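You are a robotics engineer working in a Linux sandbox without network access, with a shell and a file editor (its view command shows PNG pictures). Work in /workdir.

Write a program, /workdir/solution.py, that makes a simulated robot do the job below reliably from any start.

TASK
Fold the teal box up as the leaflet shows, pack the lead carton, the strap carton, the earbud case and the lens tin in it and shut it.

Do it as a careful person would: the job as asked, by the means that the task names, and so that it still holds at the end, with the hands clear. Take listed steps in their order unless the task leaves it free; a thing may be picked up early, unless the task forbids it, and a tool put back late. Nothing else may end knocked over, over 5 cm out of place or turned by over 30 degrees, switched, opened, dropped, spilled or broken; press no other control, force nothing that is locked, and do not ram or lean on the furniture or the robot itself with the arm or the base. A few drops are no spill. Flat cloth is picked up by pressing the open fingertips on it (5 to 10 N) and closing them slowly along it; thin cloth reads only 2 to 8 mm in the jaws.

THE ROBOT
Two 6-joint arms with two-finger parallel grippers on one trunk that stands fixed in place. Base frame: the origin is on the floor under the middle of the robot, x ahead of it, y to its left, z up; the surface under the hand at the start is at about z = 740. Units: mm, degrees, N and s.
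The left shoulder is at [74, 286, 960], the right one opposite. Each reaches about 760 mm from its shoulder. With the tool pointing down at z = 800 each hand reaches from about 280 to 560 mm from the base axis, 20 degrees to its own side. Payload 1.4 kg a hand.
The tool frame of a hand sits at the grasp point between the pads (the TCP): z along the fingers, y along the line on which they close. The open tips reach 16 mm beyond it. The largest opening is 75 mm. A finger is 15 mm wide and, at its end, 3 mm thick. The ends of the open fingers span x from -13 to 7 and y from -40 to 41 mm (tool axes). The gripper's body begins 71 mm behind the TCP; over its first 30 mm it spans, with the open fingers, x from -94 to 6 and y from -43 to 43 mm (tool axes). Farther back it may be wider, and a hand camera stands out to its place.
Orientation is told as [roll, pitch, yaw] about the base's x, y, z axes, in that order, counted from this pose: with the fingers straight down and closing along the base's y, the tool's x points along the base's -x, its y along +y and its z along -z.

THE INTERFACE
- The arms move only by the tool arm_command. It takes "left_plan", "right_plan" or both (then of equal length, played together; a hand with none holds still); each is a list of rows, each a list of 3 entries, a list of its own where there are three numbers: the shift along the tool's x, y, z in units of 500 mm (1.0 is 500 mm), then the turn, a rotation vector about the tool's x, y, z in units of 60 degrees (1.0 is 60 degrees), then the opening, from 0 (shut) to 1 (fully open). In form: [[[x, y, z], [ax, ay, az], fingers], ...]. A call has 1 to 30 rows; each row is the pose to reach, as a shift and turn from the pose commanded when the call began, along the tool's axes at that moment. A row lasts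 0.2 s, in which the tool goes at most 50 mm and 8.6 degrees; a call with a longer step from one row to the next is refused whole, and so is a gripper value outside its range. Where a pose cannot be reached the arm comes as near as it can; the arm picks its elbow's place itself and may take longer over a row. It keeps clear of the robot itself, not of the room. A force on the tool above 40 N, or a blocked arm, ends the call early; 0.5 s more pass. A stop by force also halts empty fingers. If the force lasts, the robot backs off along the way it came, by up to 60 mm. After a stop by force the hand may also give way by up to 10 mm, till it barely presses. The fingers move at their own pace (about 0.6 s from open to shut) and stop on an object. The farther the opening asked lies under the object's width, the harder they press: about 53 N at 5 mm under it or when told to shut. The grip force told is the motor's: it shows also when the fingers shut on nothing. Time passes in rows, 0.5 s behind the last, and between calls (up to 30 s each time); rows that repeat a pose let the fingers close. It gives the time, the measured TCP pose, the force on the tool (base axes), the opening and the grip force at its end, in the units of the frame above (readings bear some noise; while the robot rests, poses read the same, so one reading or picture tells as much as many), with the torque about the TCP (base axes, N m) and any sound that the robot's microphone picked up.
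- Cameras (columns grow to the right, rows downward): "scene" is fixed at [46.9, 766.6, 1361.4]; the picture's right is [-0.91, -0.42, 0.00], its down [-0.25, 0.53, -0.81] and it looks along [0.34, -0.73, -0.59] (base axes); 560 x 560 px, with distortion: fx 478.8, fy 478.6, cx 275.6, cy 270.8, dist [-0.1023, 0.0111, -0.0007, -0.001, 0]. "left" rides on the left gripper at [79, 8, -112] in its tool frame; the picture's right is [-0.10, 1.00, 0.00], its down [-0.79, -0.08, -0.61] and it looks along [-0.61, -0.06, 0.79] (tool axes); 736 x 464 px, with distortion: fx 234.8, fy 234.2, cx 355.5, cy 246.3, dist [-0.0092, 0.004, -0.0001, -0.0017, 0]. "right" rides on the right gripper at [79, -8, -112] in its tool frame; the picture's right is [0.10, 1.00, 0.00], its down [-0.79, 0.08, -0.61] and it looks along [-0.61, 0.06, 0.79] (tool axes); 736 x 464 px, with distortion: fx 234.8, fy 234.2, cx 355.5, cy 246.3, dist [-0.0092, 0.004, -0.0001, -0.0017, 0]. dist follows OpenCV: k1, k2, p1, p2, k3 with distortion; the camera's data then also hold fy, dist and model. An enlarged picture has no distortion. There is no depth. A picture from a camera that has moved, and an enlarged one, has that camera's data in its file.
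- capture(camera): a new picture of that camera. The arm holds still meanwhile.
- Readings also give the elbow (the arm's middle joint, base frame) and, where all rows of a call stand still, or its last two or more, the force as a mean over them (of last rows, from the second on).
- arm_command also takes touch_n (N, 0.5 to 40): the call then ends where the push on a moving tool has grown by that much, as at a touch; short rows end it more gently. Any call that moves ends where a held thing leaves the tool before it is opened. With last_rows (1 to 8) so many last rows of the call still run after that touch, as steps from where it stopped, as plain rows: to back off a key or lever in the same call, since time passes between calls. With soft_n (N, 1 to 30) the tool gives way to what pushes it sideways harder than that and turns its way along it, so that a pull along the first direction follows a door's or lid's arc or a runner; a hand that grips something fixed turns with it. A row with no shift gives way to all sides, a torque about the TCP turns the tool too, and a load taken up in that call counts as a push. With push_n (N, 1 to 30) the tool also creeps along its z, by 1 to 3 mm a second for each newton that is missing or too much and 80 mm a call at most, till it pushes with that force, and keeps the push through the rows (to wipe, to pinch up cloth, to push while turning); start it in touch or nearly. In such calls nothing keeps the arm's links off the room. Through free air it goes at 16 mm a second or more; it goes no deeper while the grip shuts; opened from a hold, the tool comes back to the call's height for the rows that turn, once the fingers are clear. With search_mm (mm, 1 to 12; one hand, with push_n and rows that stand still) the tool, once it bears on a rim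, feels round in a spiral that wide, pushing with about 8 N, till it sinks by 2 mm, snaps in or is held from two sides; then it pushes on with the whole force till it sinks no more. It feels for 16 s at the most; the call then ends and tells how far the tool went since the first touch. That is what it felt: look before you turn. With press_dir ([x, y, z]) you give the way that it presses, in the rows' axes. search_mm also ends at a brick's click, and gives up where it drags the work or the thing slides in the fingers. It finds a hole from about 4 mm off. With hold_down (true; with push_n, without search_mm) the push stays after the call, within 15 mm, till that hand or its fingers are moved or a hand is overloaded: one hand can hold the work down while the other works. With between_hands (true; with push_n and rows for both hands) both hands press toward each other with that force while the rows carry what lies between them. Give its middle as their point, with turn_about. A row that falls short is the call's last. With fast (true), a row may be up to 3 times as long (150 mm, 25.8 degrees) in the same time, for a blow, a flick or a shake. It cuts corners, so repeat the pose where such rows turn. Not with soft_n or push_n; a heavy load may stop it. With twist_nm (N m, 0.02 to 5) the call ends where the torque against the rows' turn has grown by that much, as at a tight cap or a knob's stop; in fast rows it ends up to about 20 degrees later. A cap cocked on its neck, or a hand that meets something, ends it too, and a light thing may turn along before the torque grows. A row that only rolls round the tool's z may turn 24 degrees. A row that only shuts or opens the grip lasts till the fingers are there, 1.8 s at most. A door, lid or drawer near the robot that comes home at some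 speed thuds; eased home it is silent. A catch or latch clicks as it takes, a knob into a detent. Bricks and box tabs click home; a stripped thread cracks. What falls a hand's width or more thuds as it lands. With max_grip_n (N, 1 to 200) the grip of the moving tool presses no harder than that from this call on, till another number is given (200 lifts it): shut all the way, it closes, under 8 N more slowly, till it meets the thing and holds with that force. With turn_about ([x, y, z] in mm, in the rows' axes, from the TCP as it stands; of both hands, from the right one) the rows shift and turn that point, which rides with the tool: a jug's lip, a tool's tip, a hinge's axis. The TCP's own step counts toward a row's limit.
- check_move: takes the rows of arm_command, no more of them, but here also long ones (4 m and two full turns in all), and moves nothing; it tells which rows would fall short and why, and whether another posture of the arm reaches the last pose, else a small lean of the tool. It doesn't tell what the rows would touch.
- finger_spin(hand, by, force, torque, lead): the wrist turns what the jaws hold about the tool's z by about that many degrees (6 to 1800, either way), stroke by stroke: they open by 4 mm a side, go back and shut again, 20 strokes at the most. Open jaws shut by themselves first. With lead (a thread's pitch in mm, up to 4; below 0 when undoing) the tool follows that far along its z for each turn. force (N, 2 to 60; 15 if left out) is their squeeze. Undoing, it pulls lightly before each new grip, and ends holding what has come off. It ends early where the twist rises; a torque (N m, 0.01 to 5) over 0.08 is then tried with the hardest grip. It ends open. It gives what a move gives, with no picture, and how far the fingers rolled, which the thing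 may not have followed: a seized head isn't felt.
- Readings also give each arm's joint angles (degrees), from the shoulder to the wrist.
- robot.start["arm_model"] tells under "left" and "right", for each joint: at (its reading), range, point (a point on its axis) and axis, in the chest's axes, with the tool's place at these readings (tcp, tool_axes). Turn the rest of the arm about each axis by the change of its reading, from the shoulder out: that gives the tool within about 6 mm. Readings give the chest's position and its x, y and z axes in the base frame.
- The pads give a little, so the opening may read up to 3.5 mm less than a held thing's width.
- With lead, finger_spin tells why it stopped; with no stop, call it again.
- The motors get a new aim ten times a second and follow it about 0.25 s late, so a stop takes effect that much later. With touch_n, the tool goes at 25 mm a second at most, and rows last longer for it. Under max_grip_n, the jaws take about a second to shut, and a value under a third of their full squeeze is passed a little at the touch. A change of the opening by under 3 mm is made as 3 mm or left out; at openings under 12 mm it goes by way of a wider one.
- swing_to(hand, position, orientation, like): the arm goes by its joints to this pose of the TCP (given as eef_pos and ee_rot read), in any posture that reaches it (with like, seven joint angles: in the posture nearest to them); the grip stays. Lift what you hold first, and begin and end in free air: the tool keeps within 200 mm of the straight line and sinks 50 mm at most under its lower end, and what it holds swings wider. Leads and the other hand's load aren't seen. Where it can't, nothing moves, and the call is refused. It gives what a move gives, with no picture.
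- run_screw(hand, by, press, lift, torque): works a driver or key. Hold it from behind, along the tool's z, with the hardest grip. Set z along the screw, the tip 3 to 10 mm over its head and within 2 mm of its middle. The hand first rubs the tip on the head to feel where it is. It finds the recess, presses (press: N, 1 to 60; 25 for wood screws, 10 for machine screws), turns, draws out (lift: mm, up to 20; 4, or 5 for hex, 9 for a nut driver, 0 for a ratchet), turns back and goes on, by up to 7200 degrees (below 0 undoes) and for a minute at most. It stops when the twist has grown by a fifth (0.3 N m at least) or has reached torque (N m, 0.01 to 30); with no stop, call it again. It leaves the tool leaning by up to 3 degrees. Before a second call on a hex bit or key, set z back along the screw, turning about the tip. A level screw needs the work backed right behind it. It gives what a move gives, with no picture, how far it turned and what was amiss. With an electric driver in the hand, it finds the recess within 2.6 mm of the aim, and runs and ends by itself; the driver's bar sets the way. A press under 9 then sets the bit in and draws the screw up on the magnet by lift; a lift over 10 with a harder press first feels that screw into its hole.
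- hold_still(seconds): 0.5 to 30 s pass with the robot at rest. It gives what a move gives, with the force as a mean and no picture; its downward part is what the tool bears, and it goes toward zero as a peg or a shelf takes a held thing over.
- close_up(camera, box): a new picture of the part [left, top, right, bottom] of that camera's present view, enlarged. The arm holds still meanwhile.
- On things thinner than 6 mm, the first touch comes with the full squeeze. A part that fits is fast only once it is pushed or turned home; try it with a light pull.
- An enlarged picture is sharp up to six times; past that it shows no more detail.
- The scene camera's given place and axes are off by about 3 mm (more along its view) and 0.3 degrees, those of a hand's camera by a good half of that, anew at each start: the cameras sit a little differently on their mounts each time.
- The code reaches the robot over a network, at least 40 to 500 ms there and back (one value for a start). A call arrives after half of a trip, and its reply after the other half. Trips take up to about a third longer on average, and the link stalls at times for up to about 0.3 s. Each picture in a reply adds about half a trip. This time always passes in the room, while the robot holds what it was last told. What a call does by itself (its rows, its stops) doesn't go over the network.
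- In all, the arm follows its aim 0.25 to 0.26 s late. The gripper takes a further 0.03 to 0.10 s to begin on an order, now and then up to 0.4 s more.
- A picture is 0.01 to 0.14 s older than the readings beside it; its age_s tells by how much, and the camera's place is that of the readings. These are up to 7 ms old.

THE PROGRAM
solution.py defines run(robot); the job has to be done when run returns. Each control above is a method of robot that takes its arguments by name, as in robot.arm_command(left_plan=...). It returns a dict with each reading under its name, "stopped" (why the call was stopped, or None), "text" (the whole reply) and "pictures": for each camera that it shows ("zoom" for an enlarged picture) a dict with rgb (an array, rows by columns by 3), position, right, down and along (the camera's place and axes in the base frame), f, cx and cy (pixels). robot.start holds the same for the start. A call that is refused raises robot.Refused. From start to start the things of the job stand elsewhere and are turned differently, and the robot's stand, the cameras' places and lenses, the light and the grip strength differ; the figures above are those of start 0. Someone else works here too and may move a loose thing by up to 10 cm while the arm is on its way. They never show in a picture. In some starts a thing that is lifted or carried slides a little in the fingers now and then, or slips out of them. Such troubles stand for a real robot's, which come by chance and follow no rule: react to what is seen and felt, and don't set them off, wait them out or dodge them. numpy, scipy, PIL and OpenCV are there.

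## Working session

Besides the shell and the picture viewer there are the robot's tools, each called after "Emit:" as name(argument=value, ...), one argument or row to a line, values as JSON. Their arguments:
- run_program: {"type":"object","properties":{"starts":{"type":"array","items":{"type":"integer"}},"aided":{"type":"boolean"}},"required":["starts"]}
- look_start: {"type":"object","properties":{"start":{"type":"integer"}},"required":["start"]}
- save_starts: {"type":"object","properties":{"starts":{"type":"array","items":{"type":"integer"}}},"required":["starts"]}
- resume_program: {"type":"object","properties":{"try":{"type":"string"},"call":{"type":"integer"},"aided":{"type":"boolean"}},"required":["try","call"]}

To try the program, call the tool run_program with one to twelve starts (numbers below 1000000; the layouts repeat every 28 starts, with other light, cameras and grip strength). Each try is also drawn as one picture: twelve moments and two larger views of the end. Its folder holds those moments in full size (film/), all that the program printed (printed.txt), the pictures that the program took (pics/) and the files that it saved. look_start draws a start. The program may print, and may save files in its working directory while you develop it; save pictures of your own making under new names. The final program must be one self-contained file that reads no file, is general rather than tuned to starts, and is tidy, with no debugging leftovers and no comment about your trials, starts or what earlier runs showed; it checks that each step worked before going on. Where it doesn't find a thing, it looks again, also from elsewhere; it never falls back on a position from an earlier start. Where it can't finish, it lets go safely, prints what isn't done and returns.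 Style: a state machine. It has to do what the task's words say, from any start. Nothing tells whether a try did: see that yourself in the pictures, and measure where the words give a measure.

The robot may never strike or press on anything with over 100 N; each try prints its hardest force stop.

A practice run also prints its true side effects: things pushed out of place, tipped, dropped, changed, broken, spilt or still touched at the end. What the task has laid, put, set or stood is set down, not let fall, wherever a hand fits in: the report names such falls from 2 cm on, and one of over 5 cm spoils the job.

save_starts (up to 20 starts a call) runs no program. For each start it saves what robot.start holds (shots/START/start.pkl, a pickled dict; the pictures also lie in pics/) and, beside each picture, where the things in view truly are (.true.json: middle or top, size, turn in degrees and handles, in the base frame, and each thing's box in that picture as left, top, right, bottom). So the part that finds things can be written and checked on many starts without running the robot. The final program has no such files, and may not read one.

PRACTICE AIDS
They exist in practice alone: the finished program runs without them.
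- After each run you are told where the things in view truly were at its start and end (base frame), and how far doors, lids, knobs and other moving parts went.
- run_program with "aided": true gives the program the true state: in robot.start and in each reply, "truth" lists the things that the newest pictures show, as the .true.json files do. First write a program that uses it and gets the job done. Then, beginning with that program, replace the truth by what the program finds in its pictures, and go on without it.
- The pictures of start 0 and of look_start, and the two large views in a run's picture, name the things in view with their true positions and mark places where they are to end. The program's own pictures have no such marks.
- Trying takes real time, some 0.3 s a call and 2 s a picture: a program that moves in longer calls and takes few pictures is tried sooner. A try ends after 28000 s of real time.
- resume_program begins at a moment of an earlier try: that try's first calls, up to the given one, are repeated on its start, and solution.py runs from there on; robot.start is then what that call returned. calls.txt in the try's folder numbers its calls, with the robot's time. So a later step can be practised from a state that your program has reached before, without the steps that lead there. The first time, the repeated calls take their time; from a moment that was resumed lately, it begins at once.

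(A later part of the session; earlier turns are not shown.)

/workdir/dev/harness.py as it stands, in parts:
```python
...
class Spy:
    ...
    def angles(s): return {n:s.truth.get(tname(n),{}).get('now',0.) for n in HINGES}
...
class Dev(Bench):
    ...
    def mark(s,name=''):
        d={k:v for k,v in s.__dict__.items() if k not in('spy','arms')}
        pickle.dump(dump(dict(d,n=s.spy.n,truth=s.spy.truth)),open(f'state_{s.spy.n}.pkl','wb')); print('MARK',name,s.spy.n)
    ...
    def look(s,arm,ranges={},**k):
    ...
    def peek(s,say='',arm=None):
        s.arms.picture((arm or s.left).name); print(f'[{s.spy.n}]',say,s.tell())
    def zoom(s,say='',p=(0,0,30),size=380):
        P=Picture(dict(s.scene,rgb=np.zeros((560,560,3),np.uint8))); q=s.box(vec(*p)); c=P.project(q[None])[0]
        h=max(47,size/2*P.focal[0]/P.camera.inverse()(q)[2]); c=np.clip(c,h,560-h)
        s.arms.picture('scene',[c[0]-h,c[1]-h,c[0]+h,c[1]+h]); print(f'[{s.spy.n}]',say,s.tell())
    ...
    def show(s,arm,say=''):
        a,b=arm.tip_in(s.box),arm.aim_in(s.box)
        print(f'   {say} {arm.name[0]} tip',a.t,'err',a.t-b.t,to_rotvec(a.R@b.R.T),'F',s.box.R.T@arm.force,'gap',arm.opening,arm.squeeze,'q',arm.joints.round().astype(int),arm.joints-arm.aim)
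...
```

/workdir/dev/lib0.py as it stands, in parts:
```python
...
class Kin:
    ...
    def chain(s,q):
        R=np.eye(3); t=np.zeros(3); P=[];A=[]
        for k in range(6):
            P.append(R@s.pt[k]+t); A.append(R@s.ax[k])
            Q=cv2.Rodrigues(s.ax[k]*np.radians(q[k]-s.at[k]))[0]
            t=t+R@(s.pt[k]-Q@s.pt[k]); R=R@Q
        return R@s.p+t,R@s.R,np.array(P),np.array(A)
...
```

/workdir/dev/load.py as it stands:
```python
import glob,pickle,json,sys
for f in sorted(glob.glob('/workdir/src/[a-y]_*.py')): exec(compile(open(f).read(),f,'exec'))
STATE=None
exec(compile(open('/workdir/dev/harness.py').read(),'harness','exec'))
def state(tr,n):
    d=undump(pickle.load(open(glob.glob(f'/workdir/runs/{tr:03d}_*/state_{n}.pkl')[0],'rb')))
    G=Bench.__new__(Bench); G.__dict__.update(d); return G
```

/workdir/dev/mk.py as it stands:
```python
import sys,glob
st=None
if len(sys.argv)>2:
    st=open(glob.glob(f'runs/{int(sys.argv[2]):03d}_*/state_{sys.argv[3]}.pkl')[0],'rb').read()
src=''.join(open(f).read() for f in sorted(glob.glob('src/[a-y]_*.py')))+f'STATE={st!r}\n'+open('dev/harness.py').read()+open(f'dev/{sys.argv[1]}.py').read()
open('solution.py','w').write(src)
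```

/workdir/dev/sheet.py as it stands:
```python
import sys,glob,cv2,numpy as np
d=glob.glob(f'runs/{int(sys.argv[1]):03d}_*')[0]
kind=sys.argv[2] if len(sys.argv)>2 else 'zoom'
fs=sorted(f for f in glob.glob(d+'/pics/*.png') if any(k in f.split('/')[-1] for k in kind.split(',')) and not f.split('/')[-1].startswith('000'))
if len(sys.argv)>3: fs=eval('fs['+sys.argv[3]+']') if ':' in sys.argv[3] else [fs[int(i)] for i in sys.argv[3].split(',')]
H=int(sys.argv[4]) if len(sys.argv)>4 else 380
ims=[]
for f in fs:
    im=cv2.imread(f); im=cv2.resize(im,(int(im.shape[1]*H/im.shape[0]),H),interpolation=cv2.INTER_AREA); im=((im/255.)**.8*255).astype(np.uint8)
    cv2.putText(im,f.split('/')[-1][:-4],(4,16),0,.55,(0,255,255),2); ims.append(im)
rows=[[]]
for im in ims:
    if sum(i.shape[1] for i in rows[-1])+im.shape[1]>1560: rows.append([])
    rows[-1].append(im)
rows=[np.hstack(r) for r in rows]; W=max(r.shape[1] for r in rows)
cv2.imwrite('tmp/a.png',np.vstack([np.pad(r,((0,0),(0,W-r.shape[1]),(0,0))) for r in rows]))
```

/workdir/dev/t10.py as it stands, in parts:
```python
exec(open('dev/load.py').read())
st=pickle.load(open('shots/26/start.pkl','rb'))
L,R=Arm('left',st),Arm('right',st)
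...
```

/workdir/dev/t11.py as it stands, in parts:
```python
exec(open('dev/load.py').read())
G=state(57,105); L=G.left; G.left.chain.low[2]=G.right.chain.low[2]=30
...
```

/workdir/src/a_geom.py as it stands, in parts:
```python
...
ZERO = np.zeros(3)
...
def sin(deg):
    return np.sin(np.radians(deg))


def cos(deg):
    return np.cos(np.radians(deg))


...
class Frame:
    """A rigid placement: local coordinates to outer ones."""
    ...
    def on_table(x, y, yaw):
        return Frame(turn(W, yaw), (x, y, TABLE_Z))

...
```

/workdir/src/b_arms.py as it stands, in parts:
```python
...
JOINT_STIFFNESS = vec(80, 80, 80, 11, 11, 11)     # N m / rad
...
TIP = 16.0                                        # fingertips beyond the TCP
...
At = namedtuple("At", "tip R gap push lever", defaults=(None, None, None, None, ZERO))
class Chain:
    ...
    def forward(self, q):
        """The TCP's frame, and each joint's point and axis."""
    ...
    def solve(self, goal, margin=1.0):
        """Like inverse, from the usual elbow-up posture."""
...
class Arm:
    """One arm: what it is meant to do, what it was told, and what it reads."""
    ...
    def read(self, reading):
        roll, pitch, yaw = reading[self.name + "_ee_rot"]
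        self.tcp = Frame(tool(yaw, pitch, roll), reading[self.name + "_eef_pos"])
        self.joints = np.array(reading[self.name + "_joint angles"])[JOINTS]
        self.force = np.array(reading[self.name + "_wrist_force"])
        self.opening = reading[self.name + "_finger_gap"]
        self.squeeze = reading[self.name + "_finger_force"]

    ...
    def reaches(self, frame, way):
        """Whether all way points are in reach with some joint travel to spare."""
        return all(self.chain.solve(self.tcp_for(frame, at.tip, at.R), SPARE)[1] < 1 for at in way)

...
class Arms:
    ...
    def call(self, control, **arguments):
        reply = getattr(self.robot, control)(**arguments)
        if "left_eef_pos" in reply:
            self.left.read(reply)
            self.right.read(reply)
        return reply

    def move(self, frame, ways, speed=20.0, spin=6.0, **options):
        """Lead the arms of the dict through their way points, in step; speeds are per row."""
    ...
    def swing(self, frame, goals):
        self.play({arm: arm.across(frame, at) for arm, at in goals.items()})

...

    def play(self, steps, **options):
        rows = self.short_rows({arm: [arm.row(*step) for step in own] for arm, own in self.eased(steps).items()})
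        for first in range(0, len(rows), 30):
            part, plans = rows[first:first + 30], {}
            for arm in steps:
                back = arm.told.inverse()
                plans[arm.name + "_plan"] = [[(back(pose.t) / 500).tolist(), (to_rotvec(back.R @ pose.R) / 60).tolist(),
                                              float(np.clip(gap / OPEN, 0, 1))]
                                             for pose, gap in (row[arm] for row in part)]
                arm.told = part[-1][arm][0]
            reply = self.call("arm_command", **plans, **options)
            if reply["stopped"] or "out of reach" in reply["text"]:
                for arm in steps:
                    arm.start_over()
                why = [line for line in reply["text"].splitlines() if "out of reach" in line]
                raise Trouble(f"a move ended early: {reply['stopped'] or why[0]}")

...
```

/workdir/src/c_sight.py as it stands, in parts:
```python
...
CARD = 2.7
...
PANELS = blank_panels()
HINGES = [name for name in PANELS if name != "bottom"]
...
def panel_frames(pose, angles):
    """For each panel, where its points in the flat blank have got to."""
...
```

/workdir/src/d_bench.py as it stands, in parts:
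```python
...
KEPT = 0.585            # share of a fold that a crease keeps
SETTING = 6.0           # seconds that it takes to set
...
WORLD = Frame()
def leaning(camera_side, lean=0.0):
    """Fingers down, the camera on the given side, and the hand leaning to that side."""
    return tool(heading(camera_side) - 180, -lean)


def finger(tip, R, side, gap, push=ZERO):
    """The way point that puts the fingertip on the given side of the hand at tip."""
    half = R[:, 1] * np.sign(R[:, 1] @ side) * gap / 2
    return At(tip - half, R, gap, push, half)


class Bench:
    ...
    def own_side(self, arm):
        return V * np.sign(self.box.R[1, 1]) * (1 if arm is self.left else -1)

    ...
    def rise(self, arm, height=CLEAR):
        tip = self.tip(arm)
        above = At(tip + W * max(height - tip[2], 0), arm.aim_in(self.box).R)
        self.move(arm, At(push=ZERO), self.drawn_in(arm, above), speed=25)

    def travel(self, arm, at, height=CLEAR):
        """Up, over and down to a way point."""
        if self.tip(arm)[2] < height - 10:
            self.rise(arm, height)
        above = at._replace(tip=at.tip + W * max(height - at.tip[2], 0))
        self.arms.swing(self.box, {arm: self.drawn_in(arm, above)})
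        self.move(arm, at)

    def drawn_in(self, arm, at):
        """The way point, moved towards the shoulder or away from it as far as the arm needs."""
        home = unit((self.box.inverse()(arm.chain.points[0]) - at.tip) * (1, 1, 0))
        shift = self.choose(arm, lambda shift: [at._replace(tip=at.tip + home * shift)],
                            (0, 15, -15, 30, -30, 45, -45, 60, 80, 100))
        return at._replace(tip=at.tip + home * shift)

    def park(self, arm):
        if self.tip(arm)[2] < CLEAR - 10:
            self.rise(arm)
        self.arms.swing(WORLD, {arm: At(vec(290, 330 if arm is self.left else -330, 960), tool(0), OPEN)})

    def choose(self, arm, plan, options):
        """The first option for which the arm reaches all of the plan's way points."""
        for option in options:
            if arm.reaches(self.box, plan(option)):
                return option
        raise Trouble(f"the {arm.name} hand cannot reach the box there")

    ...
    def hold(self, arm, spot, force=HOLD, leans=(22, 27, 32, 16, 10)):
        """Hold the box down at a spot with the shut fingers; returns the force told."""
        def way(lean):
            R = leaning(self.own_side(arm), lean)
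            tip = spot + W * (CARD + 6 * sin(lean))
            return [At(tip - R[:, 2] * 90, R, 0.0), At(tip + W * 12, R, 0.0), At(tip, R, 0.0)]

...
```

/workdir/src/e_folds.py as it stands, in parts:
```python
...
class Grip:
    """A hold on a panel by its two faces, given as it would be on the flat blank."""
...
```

```bash
cd /workdir; cat > dev/e23.py <<'EOF'
def sweep_ear(bench, arm, name, goal):
    """Push an ear round its crease with one finger, and squeeze it towards its side wall."""
    ear, wall = PANELS[name], PANELS[PANELS[name].parent]
    inward, end, radius = -wall.outward, ear.outward, 38.0

    def at(angle, lean, height=0.0, spare=14.0, load=1.0):
        root = panel_frames(WORLD, bench.angles)[ear.parent](wall.hinge + wall.outward * 30 + end * 73.3)
        along, onward = end * cos(angle) + inward * sin(angle), inward * cos(angle) - end * sin(angle)
        bulk = CARD / 2 + 6 * abs(sin(angle)) + 7 * max(cos(angle), 0)
        tip = root + along * radius - onward * bulk + W * height
        gap = max((tip - root) @ inward + spare, 0.0)
        return finger(tip, leaning(end, lean), inward, gap if gap > 12 else 0.0, onward * load * max(angle, 0) * 1.8 / radius)

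    first = bench.angles[name] - 18
    lean = bench.choose(arm, lambda lean: [at(first, lean, 50), at(first, lean), at(90, lean, 50), at(goal, lean)], (15, 22, 29, 8))
    bench.travel(arm, at(first, lean, 50, load=0), 90)
    bench.look(arm)
    bench.move(arm, at(first, lean, 30, load=0), at(first, lean, load=0))
    bench.show(arm,'down')
    bench.move(arm, *[at(a, lean) for a in np.arange(first + 15, 118, 15)], at(120, lean), speed=8)
    bench.show(arm,'swept'); bench.peek('swept',arm)
    bench.move(arm, *[at(a, lean, spare=np.interp(a, (120, goal - 10), (14, CARD / 2)), load=np.interp(a, (120, goal), (1, 0))) for a in np.linspace(120, goal, 6)[1:]], at(goal, lean, spare=CARD/2, load=0), speed=3)
    bench.arms.call("hold_still", seconds=SETTING)
    bench.show(arm,'squeezed'); bench.peek('squeezed',arm); bench.zoom()
    bench.move(arm, *[at(a, lean, load=0.3) for a in (120, 100, 80)], at(65, lean, load=0), at(65, lean, 50, load=0), speed=10)
    bench.angles[name] = goal * KEPT
    bench.look(arm, {name: (40, 120)})
def run(robot):
    G=Dev(robot)
    G.hold(G.left,V*50,20); G.mark()
    for n in('left front ear','right front ear'): sweep_ear(G,G.right,n,148); G.mark()
    G.rise(G.left); G.hold(G.right,-V*50,20); G.mark()
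    for n in('left back ear','right back ear'): sweep_ear(G,G.left,n,150); G.mark()
    G.rise(G.right); G.mark(); G.zoom()
EOF
python3 dev/mk.py e23 57 105
```

```text
(no output)
```

Emit:
resume_program(
  try="057_start26",
  call=105,
  aided=true,
)

```text
start 26: the program crashed; ended at 265 s after 38 calls; force stops 0; side effects: none; picture: runs/058_start26/film.png
truly, at the start (base frame, mm): teal box middle [451.0, 101.0, 741.0], turned 1.0 degrees; lead carton middle [348.0, -240.0, 750.0], turned 31.0 degrees; teal box inside top [451.0, 102.0, 743.0], turned 1.0 degrees; strap carton middle [307.0, -84.0, 748.0], turned 18.0 degrees; earbud case middle [502.0, -375.0, 750.0], turned 60.0 degrees; lens tin middle [497.0, -198.0, 749.0], turned 52.0 degrees; teal box left front ear middle [331.0, -5.0, 741.0], turned to -0.0 degrees (shut 90.0, open 0.0); teal box left side middle [328.0, 98.0, 741.0], turned to 0.0 degrees (shut 90.0, open 0.0); teal box front wall middle [454.0, -3.0, 741.0], turned to -0.0 degrees (shut 90.0, open 0.0); teal box left back ear middle [326.0, 200.0, 741.0], turned to 0.0 degrees (shut 90.0, open 0.0); teal box wall top middle [455.0, -32.0, 741.0], turned to -0.0 degrees (shut 90.0, open 0.0); teal box inner wall middle [455.0, -62.0, 741.0], turned to -0.0 degrees (shut 90.0, open 0.0); teal box back wall middle [449.0, 204.0, 741.0], turned to -0.0 degrees (shut 90.0, open 0.0); yellow lead middle [337.0, -535.0, 742.0]; small yellow plug middle [457.0, -511.0, 744.0], turned -90.0 degrees; teal box left lid wing middle [334.0, 302.0, 741.0], turned to 0.0 degrees (shut 90.0, open 0.0)
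truly, at the end (base frame, mm): teal box middle [391.0, 117.0, 742.0], turned -12.0 degrees; lead carton middle [348.0, -240.0, 750.0], turned 31.0 degrees; teal box inside top [391.0, 119.0, 743.0], turned -12.0 degrees; strap carton middle [255.0, -92.0, 748.0], turned 42.0 degrees; earbud case middle [502.0, -375.0, 750.0], turned 60.0 degrees; lens tin middle [497.0, -198.0, 749.0], turned 52.0 degrees; teal box front wall middle [369.0, 16.0, 742.0], turned to -0.0 degrees (shut 90.0, open 0.0); teal box wall top middle [363.0, -13.0, 742.0], turned to 0.7 degrees (shut 90.0, open 0.0); teal box right front ear middle [463.0, -3.0, 768.0], turned to 2.1 degrees (shut 90.0, open 0.0); teal box inner wall middle [356.0, -42.0, 742.0], turned to 1.3 degrees (shut 90.0, open 0.0); teal box left front ear middle [273.0, 37.0, 768.0], turned to -3.2 degrees (shut 90.0, open 0.0); teal box right side middle [486.0, 97.0, 768.0], turned to 88.4 degrees (shut 90.0, open 0.0); teal box left side middle [296.0, 137.0, 768.0], turned to 89.7 degrees (shut 90.0, open 0.0); teal box back wall middle [412.0, 218.0, 742.0], turned to 0.1 degrees (shut 90.0, open 0.0); teal box right back ear middle [514.0, 194.0, 768.0], turned to -13.9 degrees (shut 90.0, open 0.0); teal box left back ear middle [306.0, 238.0, 768.0], turned to -22.6 degrees (shut 90.0, open 0.0)
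truly, parts that move: teal box left front ear turns from 90 (shut) to 0 (open) degrees: -0 at the start, -22.6 to -0 on the way, -3.2 at the end; teal box left side turns from 90 (shut) to 0 (open) degrees: 0 at the start, 0 to 89.7 on the way, 89.7 at the end; teal box front wall turns from 90 (shut) to 0 (open) degrees: -0 at the start, -0 to 0.6 on the way, -0 at the end; teal box left back ear turns from 90 (shut) to 0 (open) degrees: 0 at the start, -22.7 to 0 on the way, -22.6 at the end; teal box wall top turns from 90 (shut) to 0 (open) degrees: -0 at the start, -0 to 1 on the way, 0.7 at the end; teal box inner wall turns from 90 (shut) to 0 (open) degrees: -0 at the start, -0 to 1.3 on the way, 1.3 at the end; teal box back wall turns from 90 (shut) to 0 (open) degrees: -0 at the start, -0.1 to 0.6 on the way, 0.1 at the end; teal box left lid wing turns from 90 (shut) to 0 (open) degrees: 0 at the start, 0 to 0.2 on the way, 0.2 at the end
-88.7 -41.9  33.3] err [-2.4  1.6  2. ] [ 0.3 -0.1  0.3] F [-1.4 -4.1  0.2] gap 25.5 0.0 q [ 60  45  85  34  84 -17] [ 0.3 -0.4  0.  -0.   0.1  0.2]
[121] squeezed LS=90 LFE=-3 LBE=-23 RS=88 RBE=-14 [391 117 741] -12.0 
[122]  LS=90 LFE=-3 LBE=-23 RS=88 RBE=-14 [391 117 741] -12.0 
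[124] r 220 0.60 LFE=94 | true LS=90 LFE=-3 LBE=-23 RS=88 RBE=-14 [391 117 741] -12.0 
MARK  124
[128] r 154 0.47  | true LS=90 LFE=-3 LBE=-23 RS=88 RFE=-14 RBE=-14 [391 117 741] -12.0 
   down r tip [ 127.2 -101.5   33.1] err [ 0.1 -2.   1.8] [-0.1  0.  -0.4] F [-0.4 -0.2  1.4] gap 0.0 43.7 q [ 30  52  75  31  68 -43] [-0.1 -0.6  0.5 -0.1  0.2  0.3]
   swept r tip [116.2 -33.8  58.9] err [29.6 26.2 27.6] [ 6.1 -7.  -0.2] F [-2.5 -4.3  1.3] gap 49.0 0.1 q [ 37  50  75  22  71 -37] [-0.1 -1.3 -1.1 -6.6  1.2 -0.4]
[131] swept LS=90 LFE=-3 LBE=-23 RS=98 RBE=-14 [391 117 741] -12.0 
   squeezed r tip [ 97.6 -36.2  43.1] err [11.2  7.3 11.7] [ 1.8 -2.5 -0.5] F [-1.9 -2.3  0.4] gap 24.8 0.1 q [ 38  53  71  28  72 -36] [-0.2 -0.9 -0.3 -1.8  0.8  0. ]
[134] squeezed LS=90 LFE=-3 LBE=-23 RS=110 RBE=-14 [391 117 741] -12.0 
[135]  LS=90 LBE=-23 RS=110 RBE=-14 [391 117 741] -12.0 
[137] r 186 0.54 RFE=120 | true LS=90 LBE=-23 RS=88 RFE=2 RBE=-14 [391 117 741] -12.0 
MARK  137
[142] r 189 0.55  | true LS=90 LFE=-3 LBE=-23 RS=88 RFE=2 RBE=-14 [391 117 742] -12.0 
Traceback (most recent call last):
  File "solution.py", line 1028, in run
    G.rise(G.left); G.hold(G.right,-V*50,20); G.mark()
                    ~~~~~~^^^^^^^^^^^^^^^^^^
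  File "solution.py", line 705, in hold
    self.move(arm, over)
    ~~~~~~~~~^^^^^^^^^^^
  File "solution.py", line 634, in move
    self.arms.move(self.box, {arm: way}, **options)
    ~~~~~~~~~~~~~~^^^^^^^^^^^^^^^^^^^^^^^^^^^^^^^^^
  File "solution.py", line 266, in move
    self.play({arm: arm.along(frame, own, counts) for arm, own in stations.items()}, **options)
    ~~~~~~~~~^^^^^^^^^^^^^^^^^^^^^^^^^^^^^^^^^^^^^^^^^^^^^^^^^^^^^^^^^^^^^^^^^^^^^^^^^^^^^^^^^^
  File "solution.py", line 297, in play
    raise Trouble(f"a move ended early: {reply['stopped'] or why[0]}")
<run_path>.Trouble: a move ended early: right hand out of reach, approached as far as the arm can: row 3 (row 3: the arm would meet the other arm; short by 11.0 mm and 0.0 degrees)
```

```bash
cd /workdir; head -12 runs/058_start26/printed.txt | cut -c1-220; ls runs/058_start26/pics/*.png | tr '\n' ' '; python3 dev/sheet.py 58 zoom,right 0:8 380
```

```text
MARK  112
   down r tip [-132.2  -97.7   30.4] err [-1.7 -2.7 -0.9] [-0.7  0.4 -0. ] F [1.  0.9 1.3] gap 0.0 43.9 q [ 63  33 106  25  84 -14] [ 0.1  0.1 -0.1  0.7 -0.2  0.1]
   swept r tip [-97.6 -23.8  46.5] err [-11.   36.2  15.1] [7.2 0.6 2.5] F [-0.9 -3.7  0. ] gap 49.5 0.1 q [ 60  41  90  27  80 -18] [ 1.5 -1.  -1.1 -4.7 -2.8  0.1]
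[118] swept LS=90 LFE=-3 LBE=-23 RS=88 RBE=-14 [391 117 741] -12.0 
   squeezed r tip [-88.7 -41.9  33.3] err [-2.4  1.6  2. ] [ 0.3 -0.1  0.3] F [-1.4 -4.1  0.2] gap 25.5 0.0 q [ 60  45  85  34  84 -17] [ 0.3 -0.4  0.  -0.   0.1  0.2]
[121] squeezed LS=90 LFE=-3 LBE=-23 RS=88 RBE=-14 [391 117 741] -12.0 
[122]  LS=90 LFE=-3 LBE=-23 RS=88 RBE=-14 [391 117 741] -12.0 
[124] r 220 0.60 LFE=94 | true LS=90 LFE=-3 LBE=-23 RS=88 RBE=-14 [391 117 741] -12.0 
MARK  124
[128] r 154 0.47  | true LS=90 LFE=-3 LBE=-23 RS=88 RFE=-14 RBE=-14 [391 117 741] -12.0 
   down r tip [ 127.2 -101.5   33.1] err [ 0.1 -2.   1.8] [-0.1  0.  -0.4] F [-0.4 -0.2  1.4] gap 0.0 43.7 q [ 30  52  75  31  68 -43] [-0.1 -0.6  0.5 -0.1  0.2  0.3]
   swept r tip [116.2 -33.8  58.9] err [29.6 26.2 27.6] [ 6.1 -7.  -0.2] F [-2.5 -4.3  1.3] gap 49.0 0.1 q [ 37  50  75  22  71 -37] [-0.1 -1.3 -1.1 -6.6  1.2 -0.4]
runs/058_start26/pics/136_left.png runs/058_start26/pics/139_left.png runs/058_start26/pics/147_right.png runs/058_start26/pics/150_right.png runs/058_start26/pics/154_right.png runs/058_start26/pics/155_zoom.png runs/058_start26/pics/157_right.png runs/058_start26/pics/161_right.png runs/058_start26/pics/165_right.png runs/058_start26/pics/168_right.png runs/058_start26/pics/169_zoom.png runs/058_start26/pics/172_right.png runs/058_start26/pics/177_right.png 
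```

View /workdir/tmp/a.png

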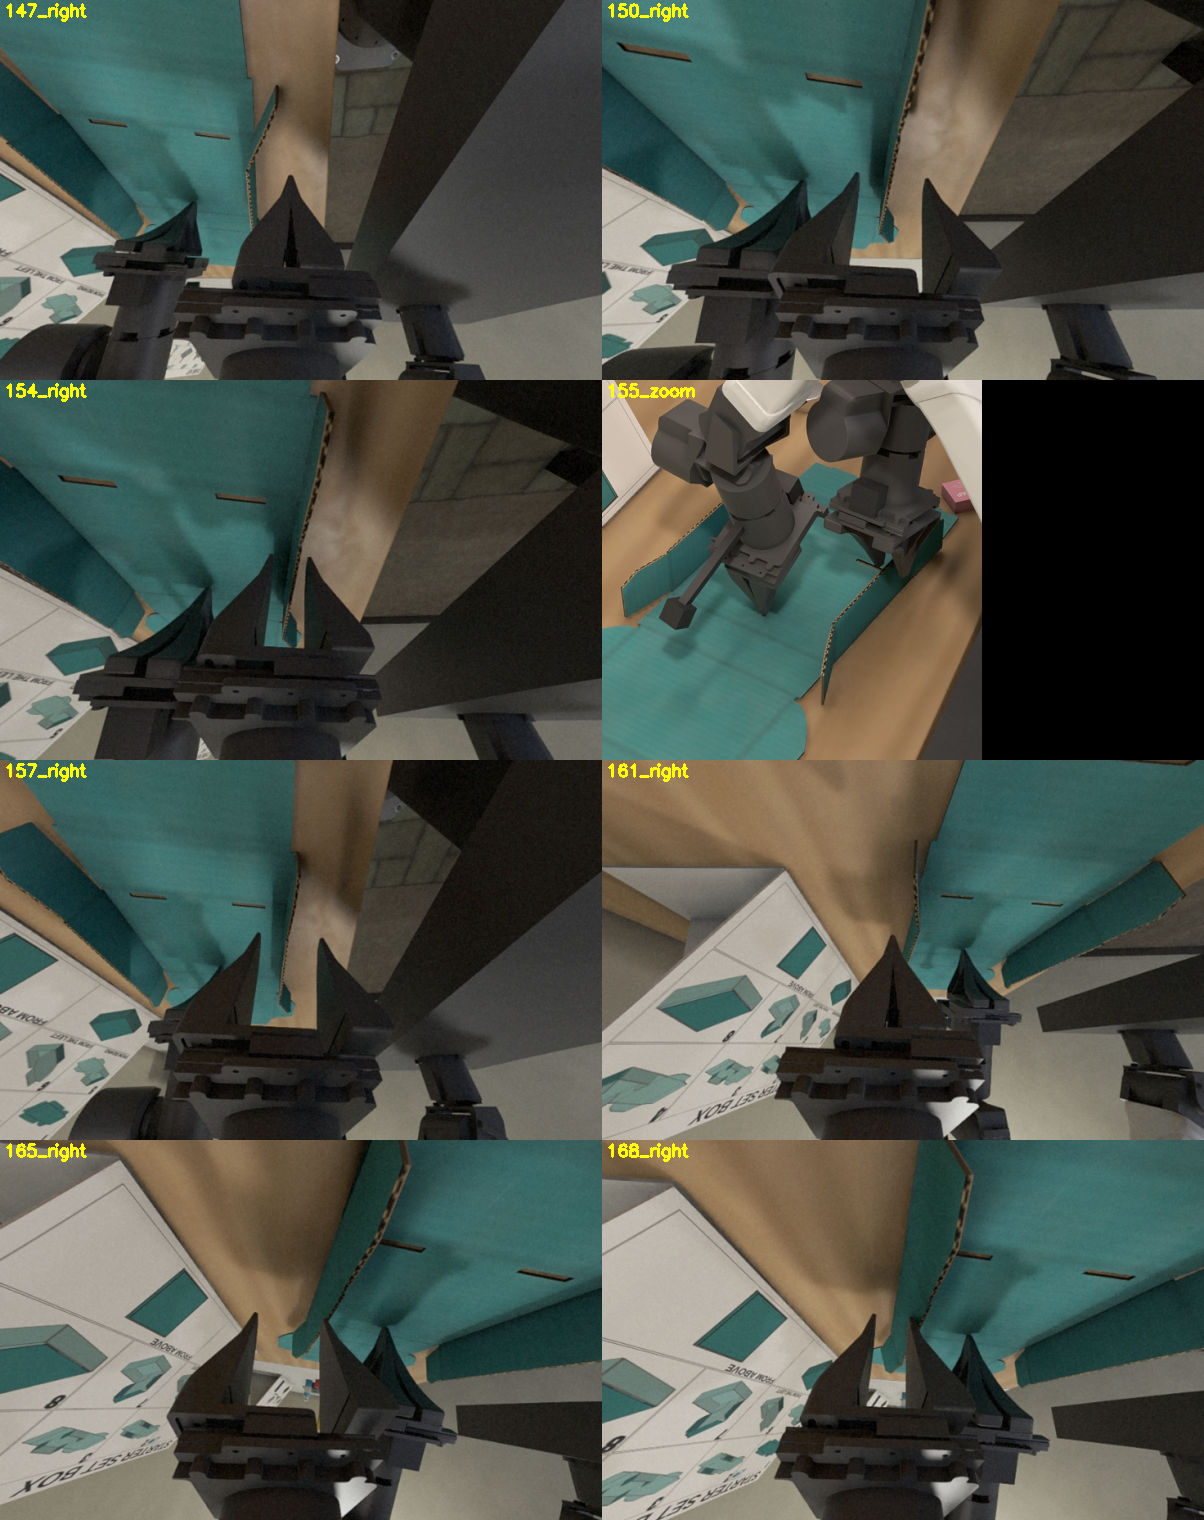

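```bash
cd /workdir; python3 - <<'EOF'
s=open('src/b_arms.py').read()
s=s.replace('''    def play(self, steps''','''    def insist(self, arm, most):
        """Push on, by so many newtons at most, till the fingertips are where they are meant to be."""
        aim, points, axes = arm.chain.forward(arm.aim)
        levers = np.cross(axes, aim(W * TIP) - points)
        give = levers.T @ (levers / JOINT_STIFFNESS[:, None]) / 1000
        more = np.linalg.solve(give, aim(W * TIP) - arm.tcp(W * TIP))
        more /= max(1.0, np.linalg.norm(more) / most)
        self.play({arm: [(arm.aim, arm.load + np.r_[more, ZERO], arm.gap)] * 2})

    def play(self, steps''')
open('src/b_arms.py','w').write(s)
s=open('src/d_bench.py').read()
s=s.replace('''    def park(self''','''    def withdraw(self, arm):
        """Up, and out of the other hand's way."""
        self.rise(arm)
        side = self.own_side(arm)
        self.arms.swing(self.box, {arm: self.drawn_in(arm, At(side * 200 + W * 150, leaning(side, 20), 50.0))})

    def park(self''')
open('src/d_bench.py','w').write(s)
EOF
cat > dev/e23.py <<'EOF'
def sweep_ear(bench, arm, name, goal):
    """Push an ear round its crease with one finger, low down, so that its side wall stays put."""
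    ear, wall = PANELS[name], PANELS[PANELS[name].parent]
    inward, end, radius = -wall.outward, ear.outward, 42.0
    root = wall.hinge + end * 73.3 + W * 10

    def at(angle, lean, height=0.0, load=1.0):
        along, onward = end * cos(angle) + inward * sin(angle), inward * cos(angle) - end * sin(angle)
        bulk = CARD / 2 + 6 * abs(sin(angle)) + 4 * max(-cos(angle), 0)
        return finger(root + along * radius - onward * bulk + W * height, leaning(end, lean), -inward, 45.0,
                      onward * load * max(angle, 0) * 1.3 / radius)

    first = bench.angles[name] - 16
    lean = bench.choose(arm, lambda lean: [at(first, lean, 70), at(first, lean), at(90, lean, 70), at(goal, lean)], (15, 22, 29, 8))
    bench.travel(arm, at(first, lean, 70, load=0), 90)
    bench.look(arm)
    bench.move(arm, at(first, lean, 45, load=0), at(first, lean, load=0))
    bench.show(arm,'down')
    for part in np.array_split(np.linspace(first, goal, 13)[1:], 3):
        bench.move(arm, *[at(a, lean) for a in part], speed=8)
        bench.show(arm,f'swept {part[-1]}'); bench.peek('swept',arm)
    for _ in range(2):
        bench.arms.insist(arm, 3); bench.show(arm,'insist')
    bench.arms.call("hold_still", seconds=SETTING)
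    bench.peek('held',arm); bench.zoom()
    bench.move(arm, *[at(a, lean, load=0.3) for a in (120, 100, 80)], at(62, lean, load=0), at(62, lean, 70, load=0), speed=10)
    bench.angles[name] = goal * KEPT
    bench.look(arm, {name: (-30, 120)})
def run(robot):
    G=Dev(robot)
    for n in('left front ear','right front ear'): sweep_ear(G,G.right,n,145); G.mark()
    G.withdraw(G.left); G.hold(G.right,-V*35,22); G.mark()
    for n in('left back ear','right back ear'): sweep_ear(G,G.left,n,148); G.mark()
    G.withdraw(G.right); G.mark(); G.zoom()
EOF
python3 dev/mk.py e23 58 112
```

```text
(no output)
```

Emit:
resume_program(
  try="058_start26",
  call=112,
  aided=true,
)

```text
start 26: the program crashed; ended at 220 s after 9 calls; force stops 0; side effects: order box is still touched; order box left side is still touched; order box left front ear is still touched; picture: runs/059_start26/film.png
truly, at the start (base frame, mm): teal box middle [451.0, 101.0, 741.0], turned 1.0 degrees; lead carton middle [348.0, -240.0, 750.0], turned 31.0 degrees; teal box inside top [451.0, 102.0, 743.0], turned 1.0 degrees; strap carton middle [307.0, -84.0, 748.0], turned 18.0 degrees; earbud case middle [502.0, -375.0, 750.0], turned 60.0 degrees; lens tin middle [497.0, -198.0, 749.0], turned 52.0 degrees; teal box left front ear middle [331.0, -5.0, 741.0], turned to -0.0 degrees (shut 90.0, open 0.0); teal box left side middle [328.0, 98.0, 741.0], turned to 0.0 degrees (shut 90.0, open 0.0); teal box front wall middle [454.0, -3.0, 741.0], turned to -0.0 degrees (shut 90.0, open 0.0); teal box left back ear middle [326.0, 200.0, 741.0], turned to 0.0 degrees (shut 90.0, open 0.0); teal box wall top middle [455.0, -32.0, 741.0], turned to -0.0 degrees (shut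 90.0, open 0.0); teal box inner wall middle [455.0, -62.0, 741.0], turned to -0.0 degrees (shut 90.0, open 0.0); teal box back wall middle [449.0, 204.0, 741.0], turned to -0.0 degrees (shut 90.0, open 0.0); yellow lead middle [337.0, -535.0, 742.0]; small yellow plug middle [457.0, -511.0, 744.0], turned -90.0 degrees; teal box left lid wing middle [334.0, 302.0, 741.0], turned to 0.0 degrees (shut 90.0, open 0.0)
truly, at the end (base frame, mm): teal box middle [391.0, 117.0, 742.0], turned -12.0 degrees; teal box inside top [391.0, 119.0, 744.0], turned -12.0 degrees; strap carton middle [255.0, -92.0, 748.0], turned 42.0 degrees; teal box left front ear middle [289.0, 35.0, 767.0], turned to 16.5 degrees (shut 90.0, open 0.0); teal box back wall middle [412.0, 218.0, 741.0], turned to 0.7 degrees (shut 90.0, open 0.0); teal box front wall middle [369.0, 16.0, 742.0], turned to -2.4 degrees (shut 90.0, open 0.0); teal box wall top middle [363.0, -13.0, 741.0], turned to 1.7 degrees (shut 90.0, open 0.0); teal box left side middle [303.0, 136.0, 768.0], turned to 103.3 degrees (shut 90.0, open 0.0); teal box inner wall middle [357.0, -42.0, 742.0], turned to 0.1 degrees (shut 90.0, open 0.0); teal box left back ear middle [313.0, 237.0, 770.0], turned to -22.7 degrees (shut 90.0, open 0.0); teal box right side middle [486.0, 97.0, 769.0], turned to 87.8 degrees (shut 90.0, open 0.0); teal box right back ear middle [514.0, 195.0, 767.0], turned to -13.9 degrees (shut 90.0, open 0.0); teal box lid middle [433.0, 314.0, 742.0], turned to -0.1 degrees (shut 90.0, open 0.0); teal box right front ear middle [472.0, -4.0, 770.0], turned to -13.7 degrees (shut 90.0, open 0.0); teal box left lid wing middle [324.0, 341.0, 742.0], turned to 0.2 degrees (shut 90.0, open 0.0);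 teal box right lid wing middle [543.0, 294.0, 742.0], turned to 0.1 degrees (shut 90.0, open 0.0)
truly, parts that move: teal box left front ear turns from 90 (shut) to 0 (open) degrees: -0 at the start, -22.6 to 16.5 on the way, 16.5 at the end; teal box left side turns from 90 (shut) to 0 (open) degrees: 0 at the start, 0 to 103.3 on the way, 103.3 at the end; teal box front wall turns from 90 (shut) to 0 (open) degrees: -0 at the start, -2.4 to 0.4 on the way, -2.4 at the end; teal box left back ear turns from 90 (shut) to 0 (open) degrees: 0 at the start, -22.7 to 0 on the way, -22.7 at the end; teal box wall top turns from 90 (shut) to 0 (open) degrees: -0 at the start, -0 to 1.7 on the way, 1.7 at the end; teal box inner wall turns from 90 (shut) to 0 (open) degrees: -0 at the start, -0 to 0.1 on the way, 0.1 at the end; teal box back wall turns from 90 (shut) to 0 (open) degrees: -0 at the start, -0.1 to 0.7 on the way, 0.7 at the end; teal box left lid wing turns from 90 (shut) to 0 (open) degrees: 0 at the start, 0 to 0.2 on the way, 0.2 at the end
   down r tip [-106.9 -104.3   11.7] err [-2.4 -1.5  0.4] [-0.3  0.3  0.2] F [0.4 0.3 1.7] gap 45.0 0.1 q [ 59  36 107  22  83 -18] [ 0.2 -0.2  0.2  0.4 -0.2  0. ]
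   swept 22.333333333333336 r tip [ -63.6 -113.7   12.3] err [-2.1 -0.1  0.9] [0.  0.6 0.3] F [-3.  -3.6  1.3] gap 45.0 0.2 q [ 53  37 104  24  81 -24] [-0.  -0.1 -0.   0.4 -0.6 -0.1]
[118] swept LS=94 LFE=12 LBE=-23 RS=88 RFE=-14 RBE=-14 [391 117 741] -12.0 
   swept 83.66666666666667 r tip [ -58.9 -105.1    9.4] err [-25.7 -19.8  -1.9] [-4.2  5.5  0.9] F [-6.  -8.7  2.6] gap 45.5 2.3 q [ 52  44  92  35  78 -26] [ 0.6 -0.1  0.5  5.7 -3.   0.1]
[120] swept front=-2 top=2 LS=103 LFE=16 LBE=-23 RS=88 RFE=-14 RBE=-14 [391 117 742] -12.0 1
Traceback (most recent call last):
  File "solution.py", line 1042, in run
    for n in('left front ear','right front ear'): sweep_ear(G,G.right,n,145); G.mark()
                                                  ~~~~~~~~~^^^^^^^^^^^^^^^^^
  File "solution.py", line 1031, in sweep_ear
    bench.move(arm, *[at(a, lean) for a in part], speed=8)
    ~~~~~~~~~~^^^^^^^^^^^^^^^^^^^^^^^^^^^^^^^^^^^^^^^^^^^^
  File "solution.py", line 643, in move
    self.arms.move(self.box, {arm: way}, **options)
    ~~~~~~~~~~~~~~^^^^^^^^^^^^^^^^^^^^^^^^^^^^^^^^^
  File "solution.py", line 266, in move
    self.play({arm: arm.along(frame, own, counts) for arm, own in stations.items()}, **options)
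    ~~~~~~~~~^^^^^^^^^^^^^^^^^^^^^^^^^^^^^^^^^^^^^^^^^^^^^^^^^^^^^^^^^^^^^^^^^^^^^^^^^^^^^^^^^^
  File "solution.py", line 306, in play
    raise Trouble(f"a move ended early: {reply['stopped'] or why[0]}")
<run_path>.Trouble: a move ended early: right hand out of reach, approached as far as the arm can: row 3 (row 3: the arm would meet the other arm; short by 4.0 mm and 0.0 degrees)
```

```bash
cd /workdir; cat > dev/t12.py <<'EOF'
exec(open('dev/load.py').read())
st=pickle.load(open('shots/26/start.pkl','rb'))
L,R=Arm('left',st),Arm('right',st)
class B: angles={**dict.fromkeys(HINGES,0.),'left side':86,'right side':86}
A=np.arange(-20,156,10)
def spans(arm,name,box):
    ear=PANELS[name]; side=PANELS[ear.parent]; out=[]
    for lean in (0,10,-10,20,-20):
        for cs in (1,-1):
            g=Grip(B,name,side.hinge+side.outward*24+ear.outward*110,side.outward,ear.outward*cs,lean*cs)
            ok=[arm.reaches(box,[g.at({name:a})]) for a in A]
            # runs
            i=0
            while i<len(A):
                if ok[i]:
                    j=i
                    while j+1<len(A) and ok[j+1]: j+=1
                    out.append((A[i],A[j],lean)); i=j
                i+=1
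    one=[o for o in out if o[0]<=0]
    if not one: return 'none'
    f=max(one,key=lambda o:(o[1],-abs(o[2])))
    two=[o for o in out if o[0]<=f[1]*.55+15]
    s=max(two,key=lambda o:(o[1],-abs(o[2])))
    return f'{f[0]}..{f[1]}/{f[2]}'+(f'+{s[0]}..{s[1]}/{s[2]}' if s[1]>f[1] else '')
for cx in (370,395):
  for cy in (20,60,100):
    for yaw in (-15,0):
        box=Frame.on_table(cx,cy,yaw)
        print(cx,cy,yaw,*[spans(arm,f'{s} {e} ear',box).ljust(26) for arm,e in((R,'front'),(L,'back')) for s in('left','right')],flush=True)
EOF
time python3 dev/t12.py
```

```text
370 20 -15 -20..100/-20+40..150/0     -20..150/0                 -10..150/0                 0..150/10                 
370 20 0 -20..80/-20+20..150/0      -20..150/10                0..150/20                  -20..150/0                
370 60 -15 -20..100/-10+50..150/0     -20..150/0                 -20..150/0                 -20..150/0                
370 60 0 -20..80/-10+30..150/0      -10..130/20                0..150/10                  -20..150/0                
370 100 -15 -20..100/0+50..150/0       -20..120/20                -20..150/0                 -20..150/0                
370 100 0 -20..80/0+30..150/0        0..110/20                  0..150/0                   -20..150/0                
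395 20 -15 -20..90/0+40..150/0        -20..150/0                 -10..150/0                 none                      
395 20 0 -20..70/0+20..150/0        -10..130/20                0..150/20                  -20..150/10               
395 60 -15 -20..100/-20+40..150/0     -20..120/10                -20..150/0                 -20..-20/-10              
395 60 0 -20..80/-20+20..150/0      0..110/20                  0..150/0                   -20..150/0                
395 100 -15 -20..100/-10+50..150/0     -20..100/20                -20..150/0                 0..150/10                 
395 100 0 -20..80/-10+30..150/0      none                       0..150/0                   -20..150/0                
real	0m54.177s
user	0m54.100s
sys	0m0.112s
```

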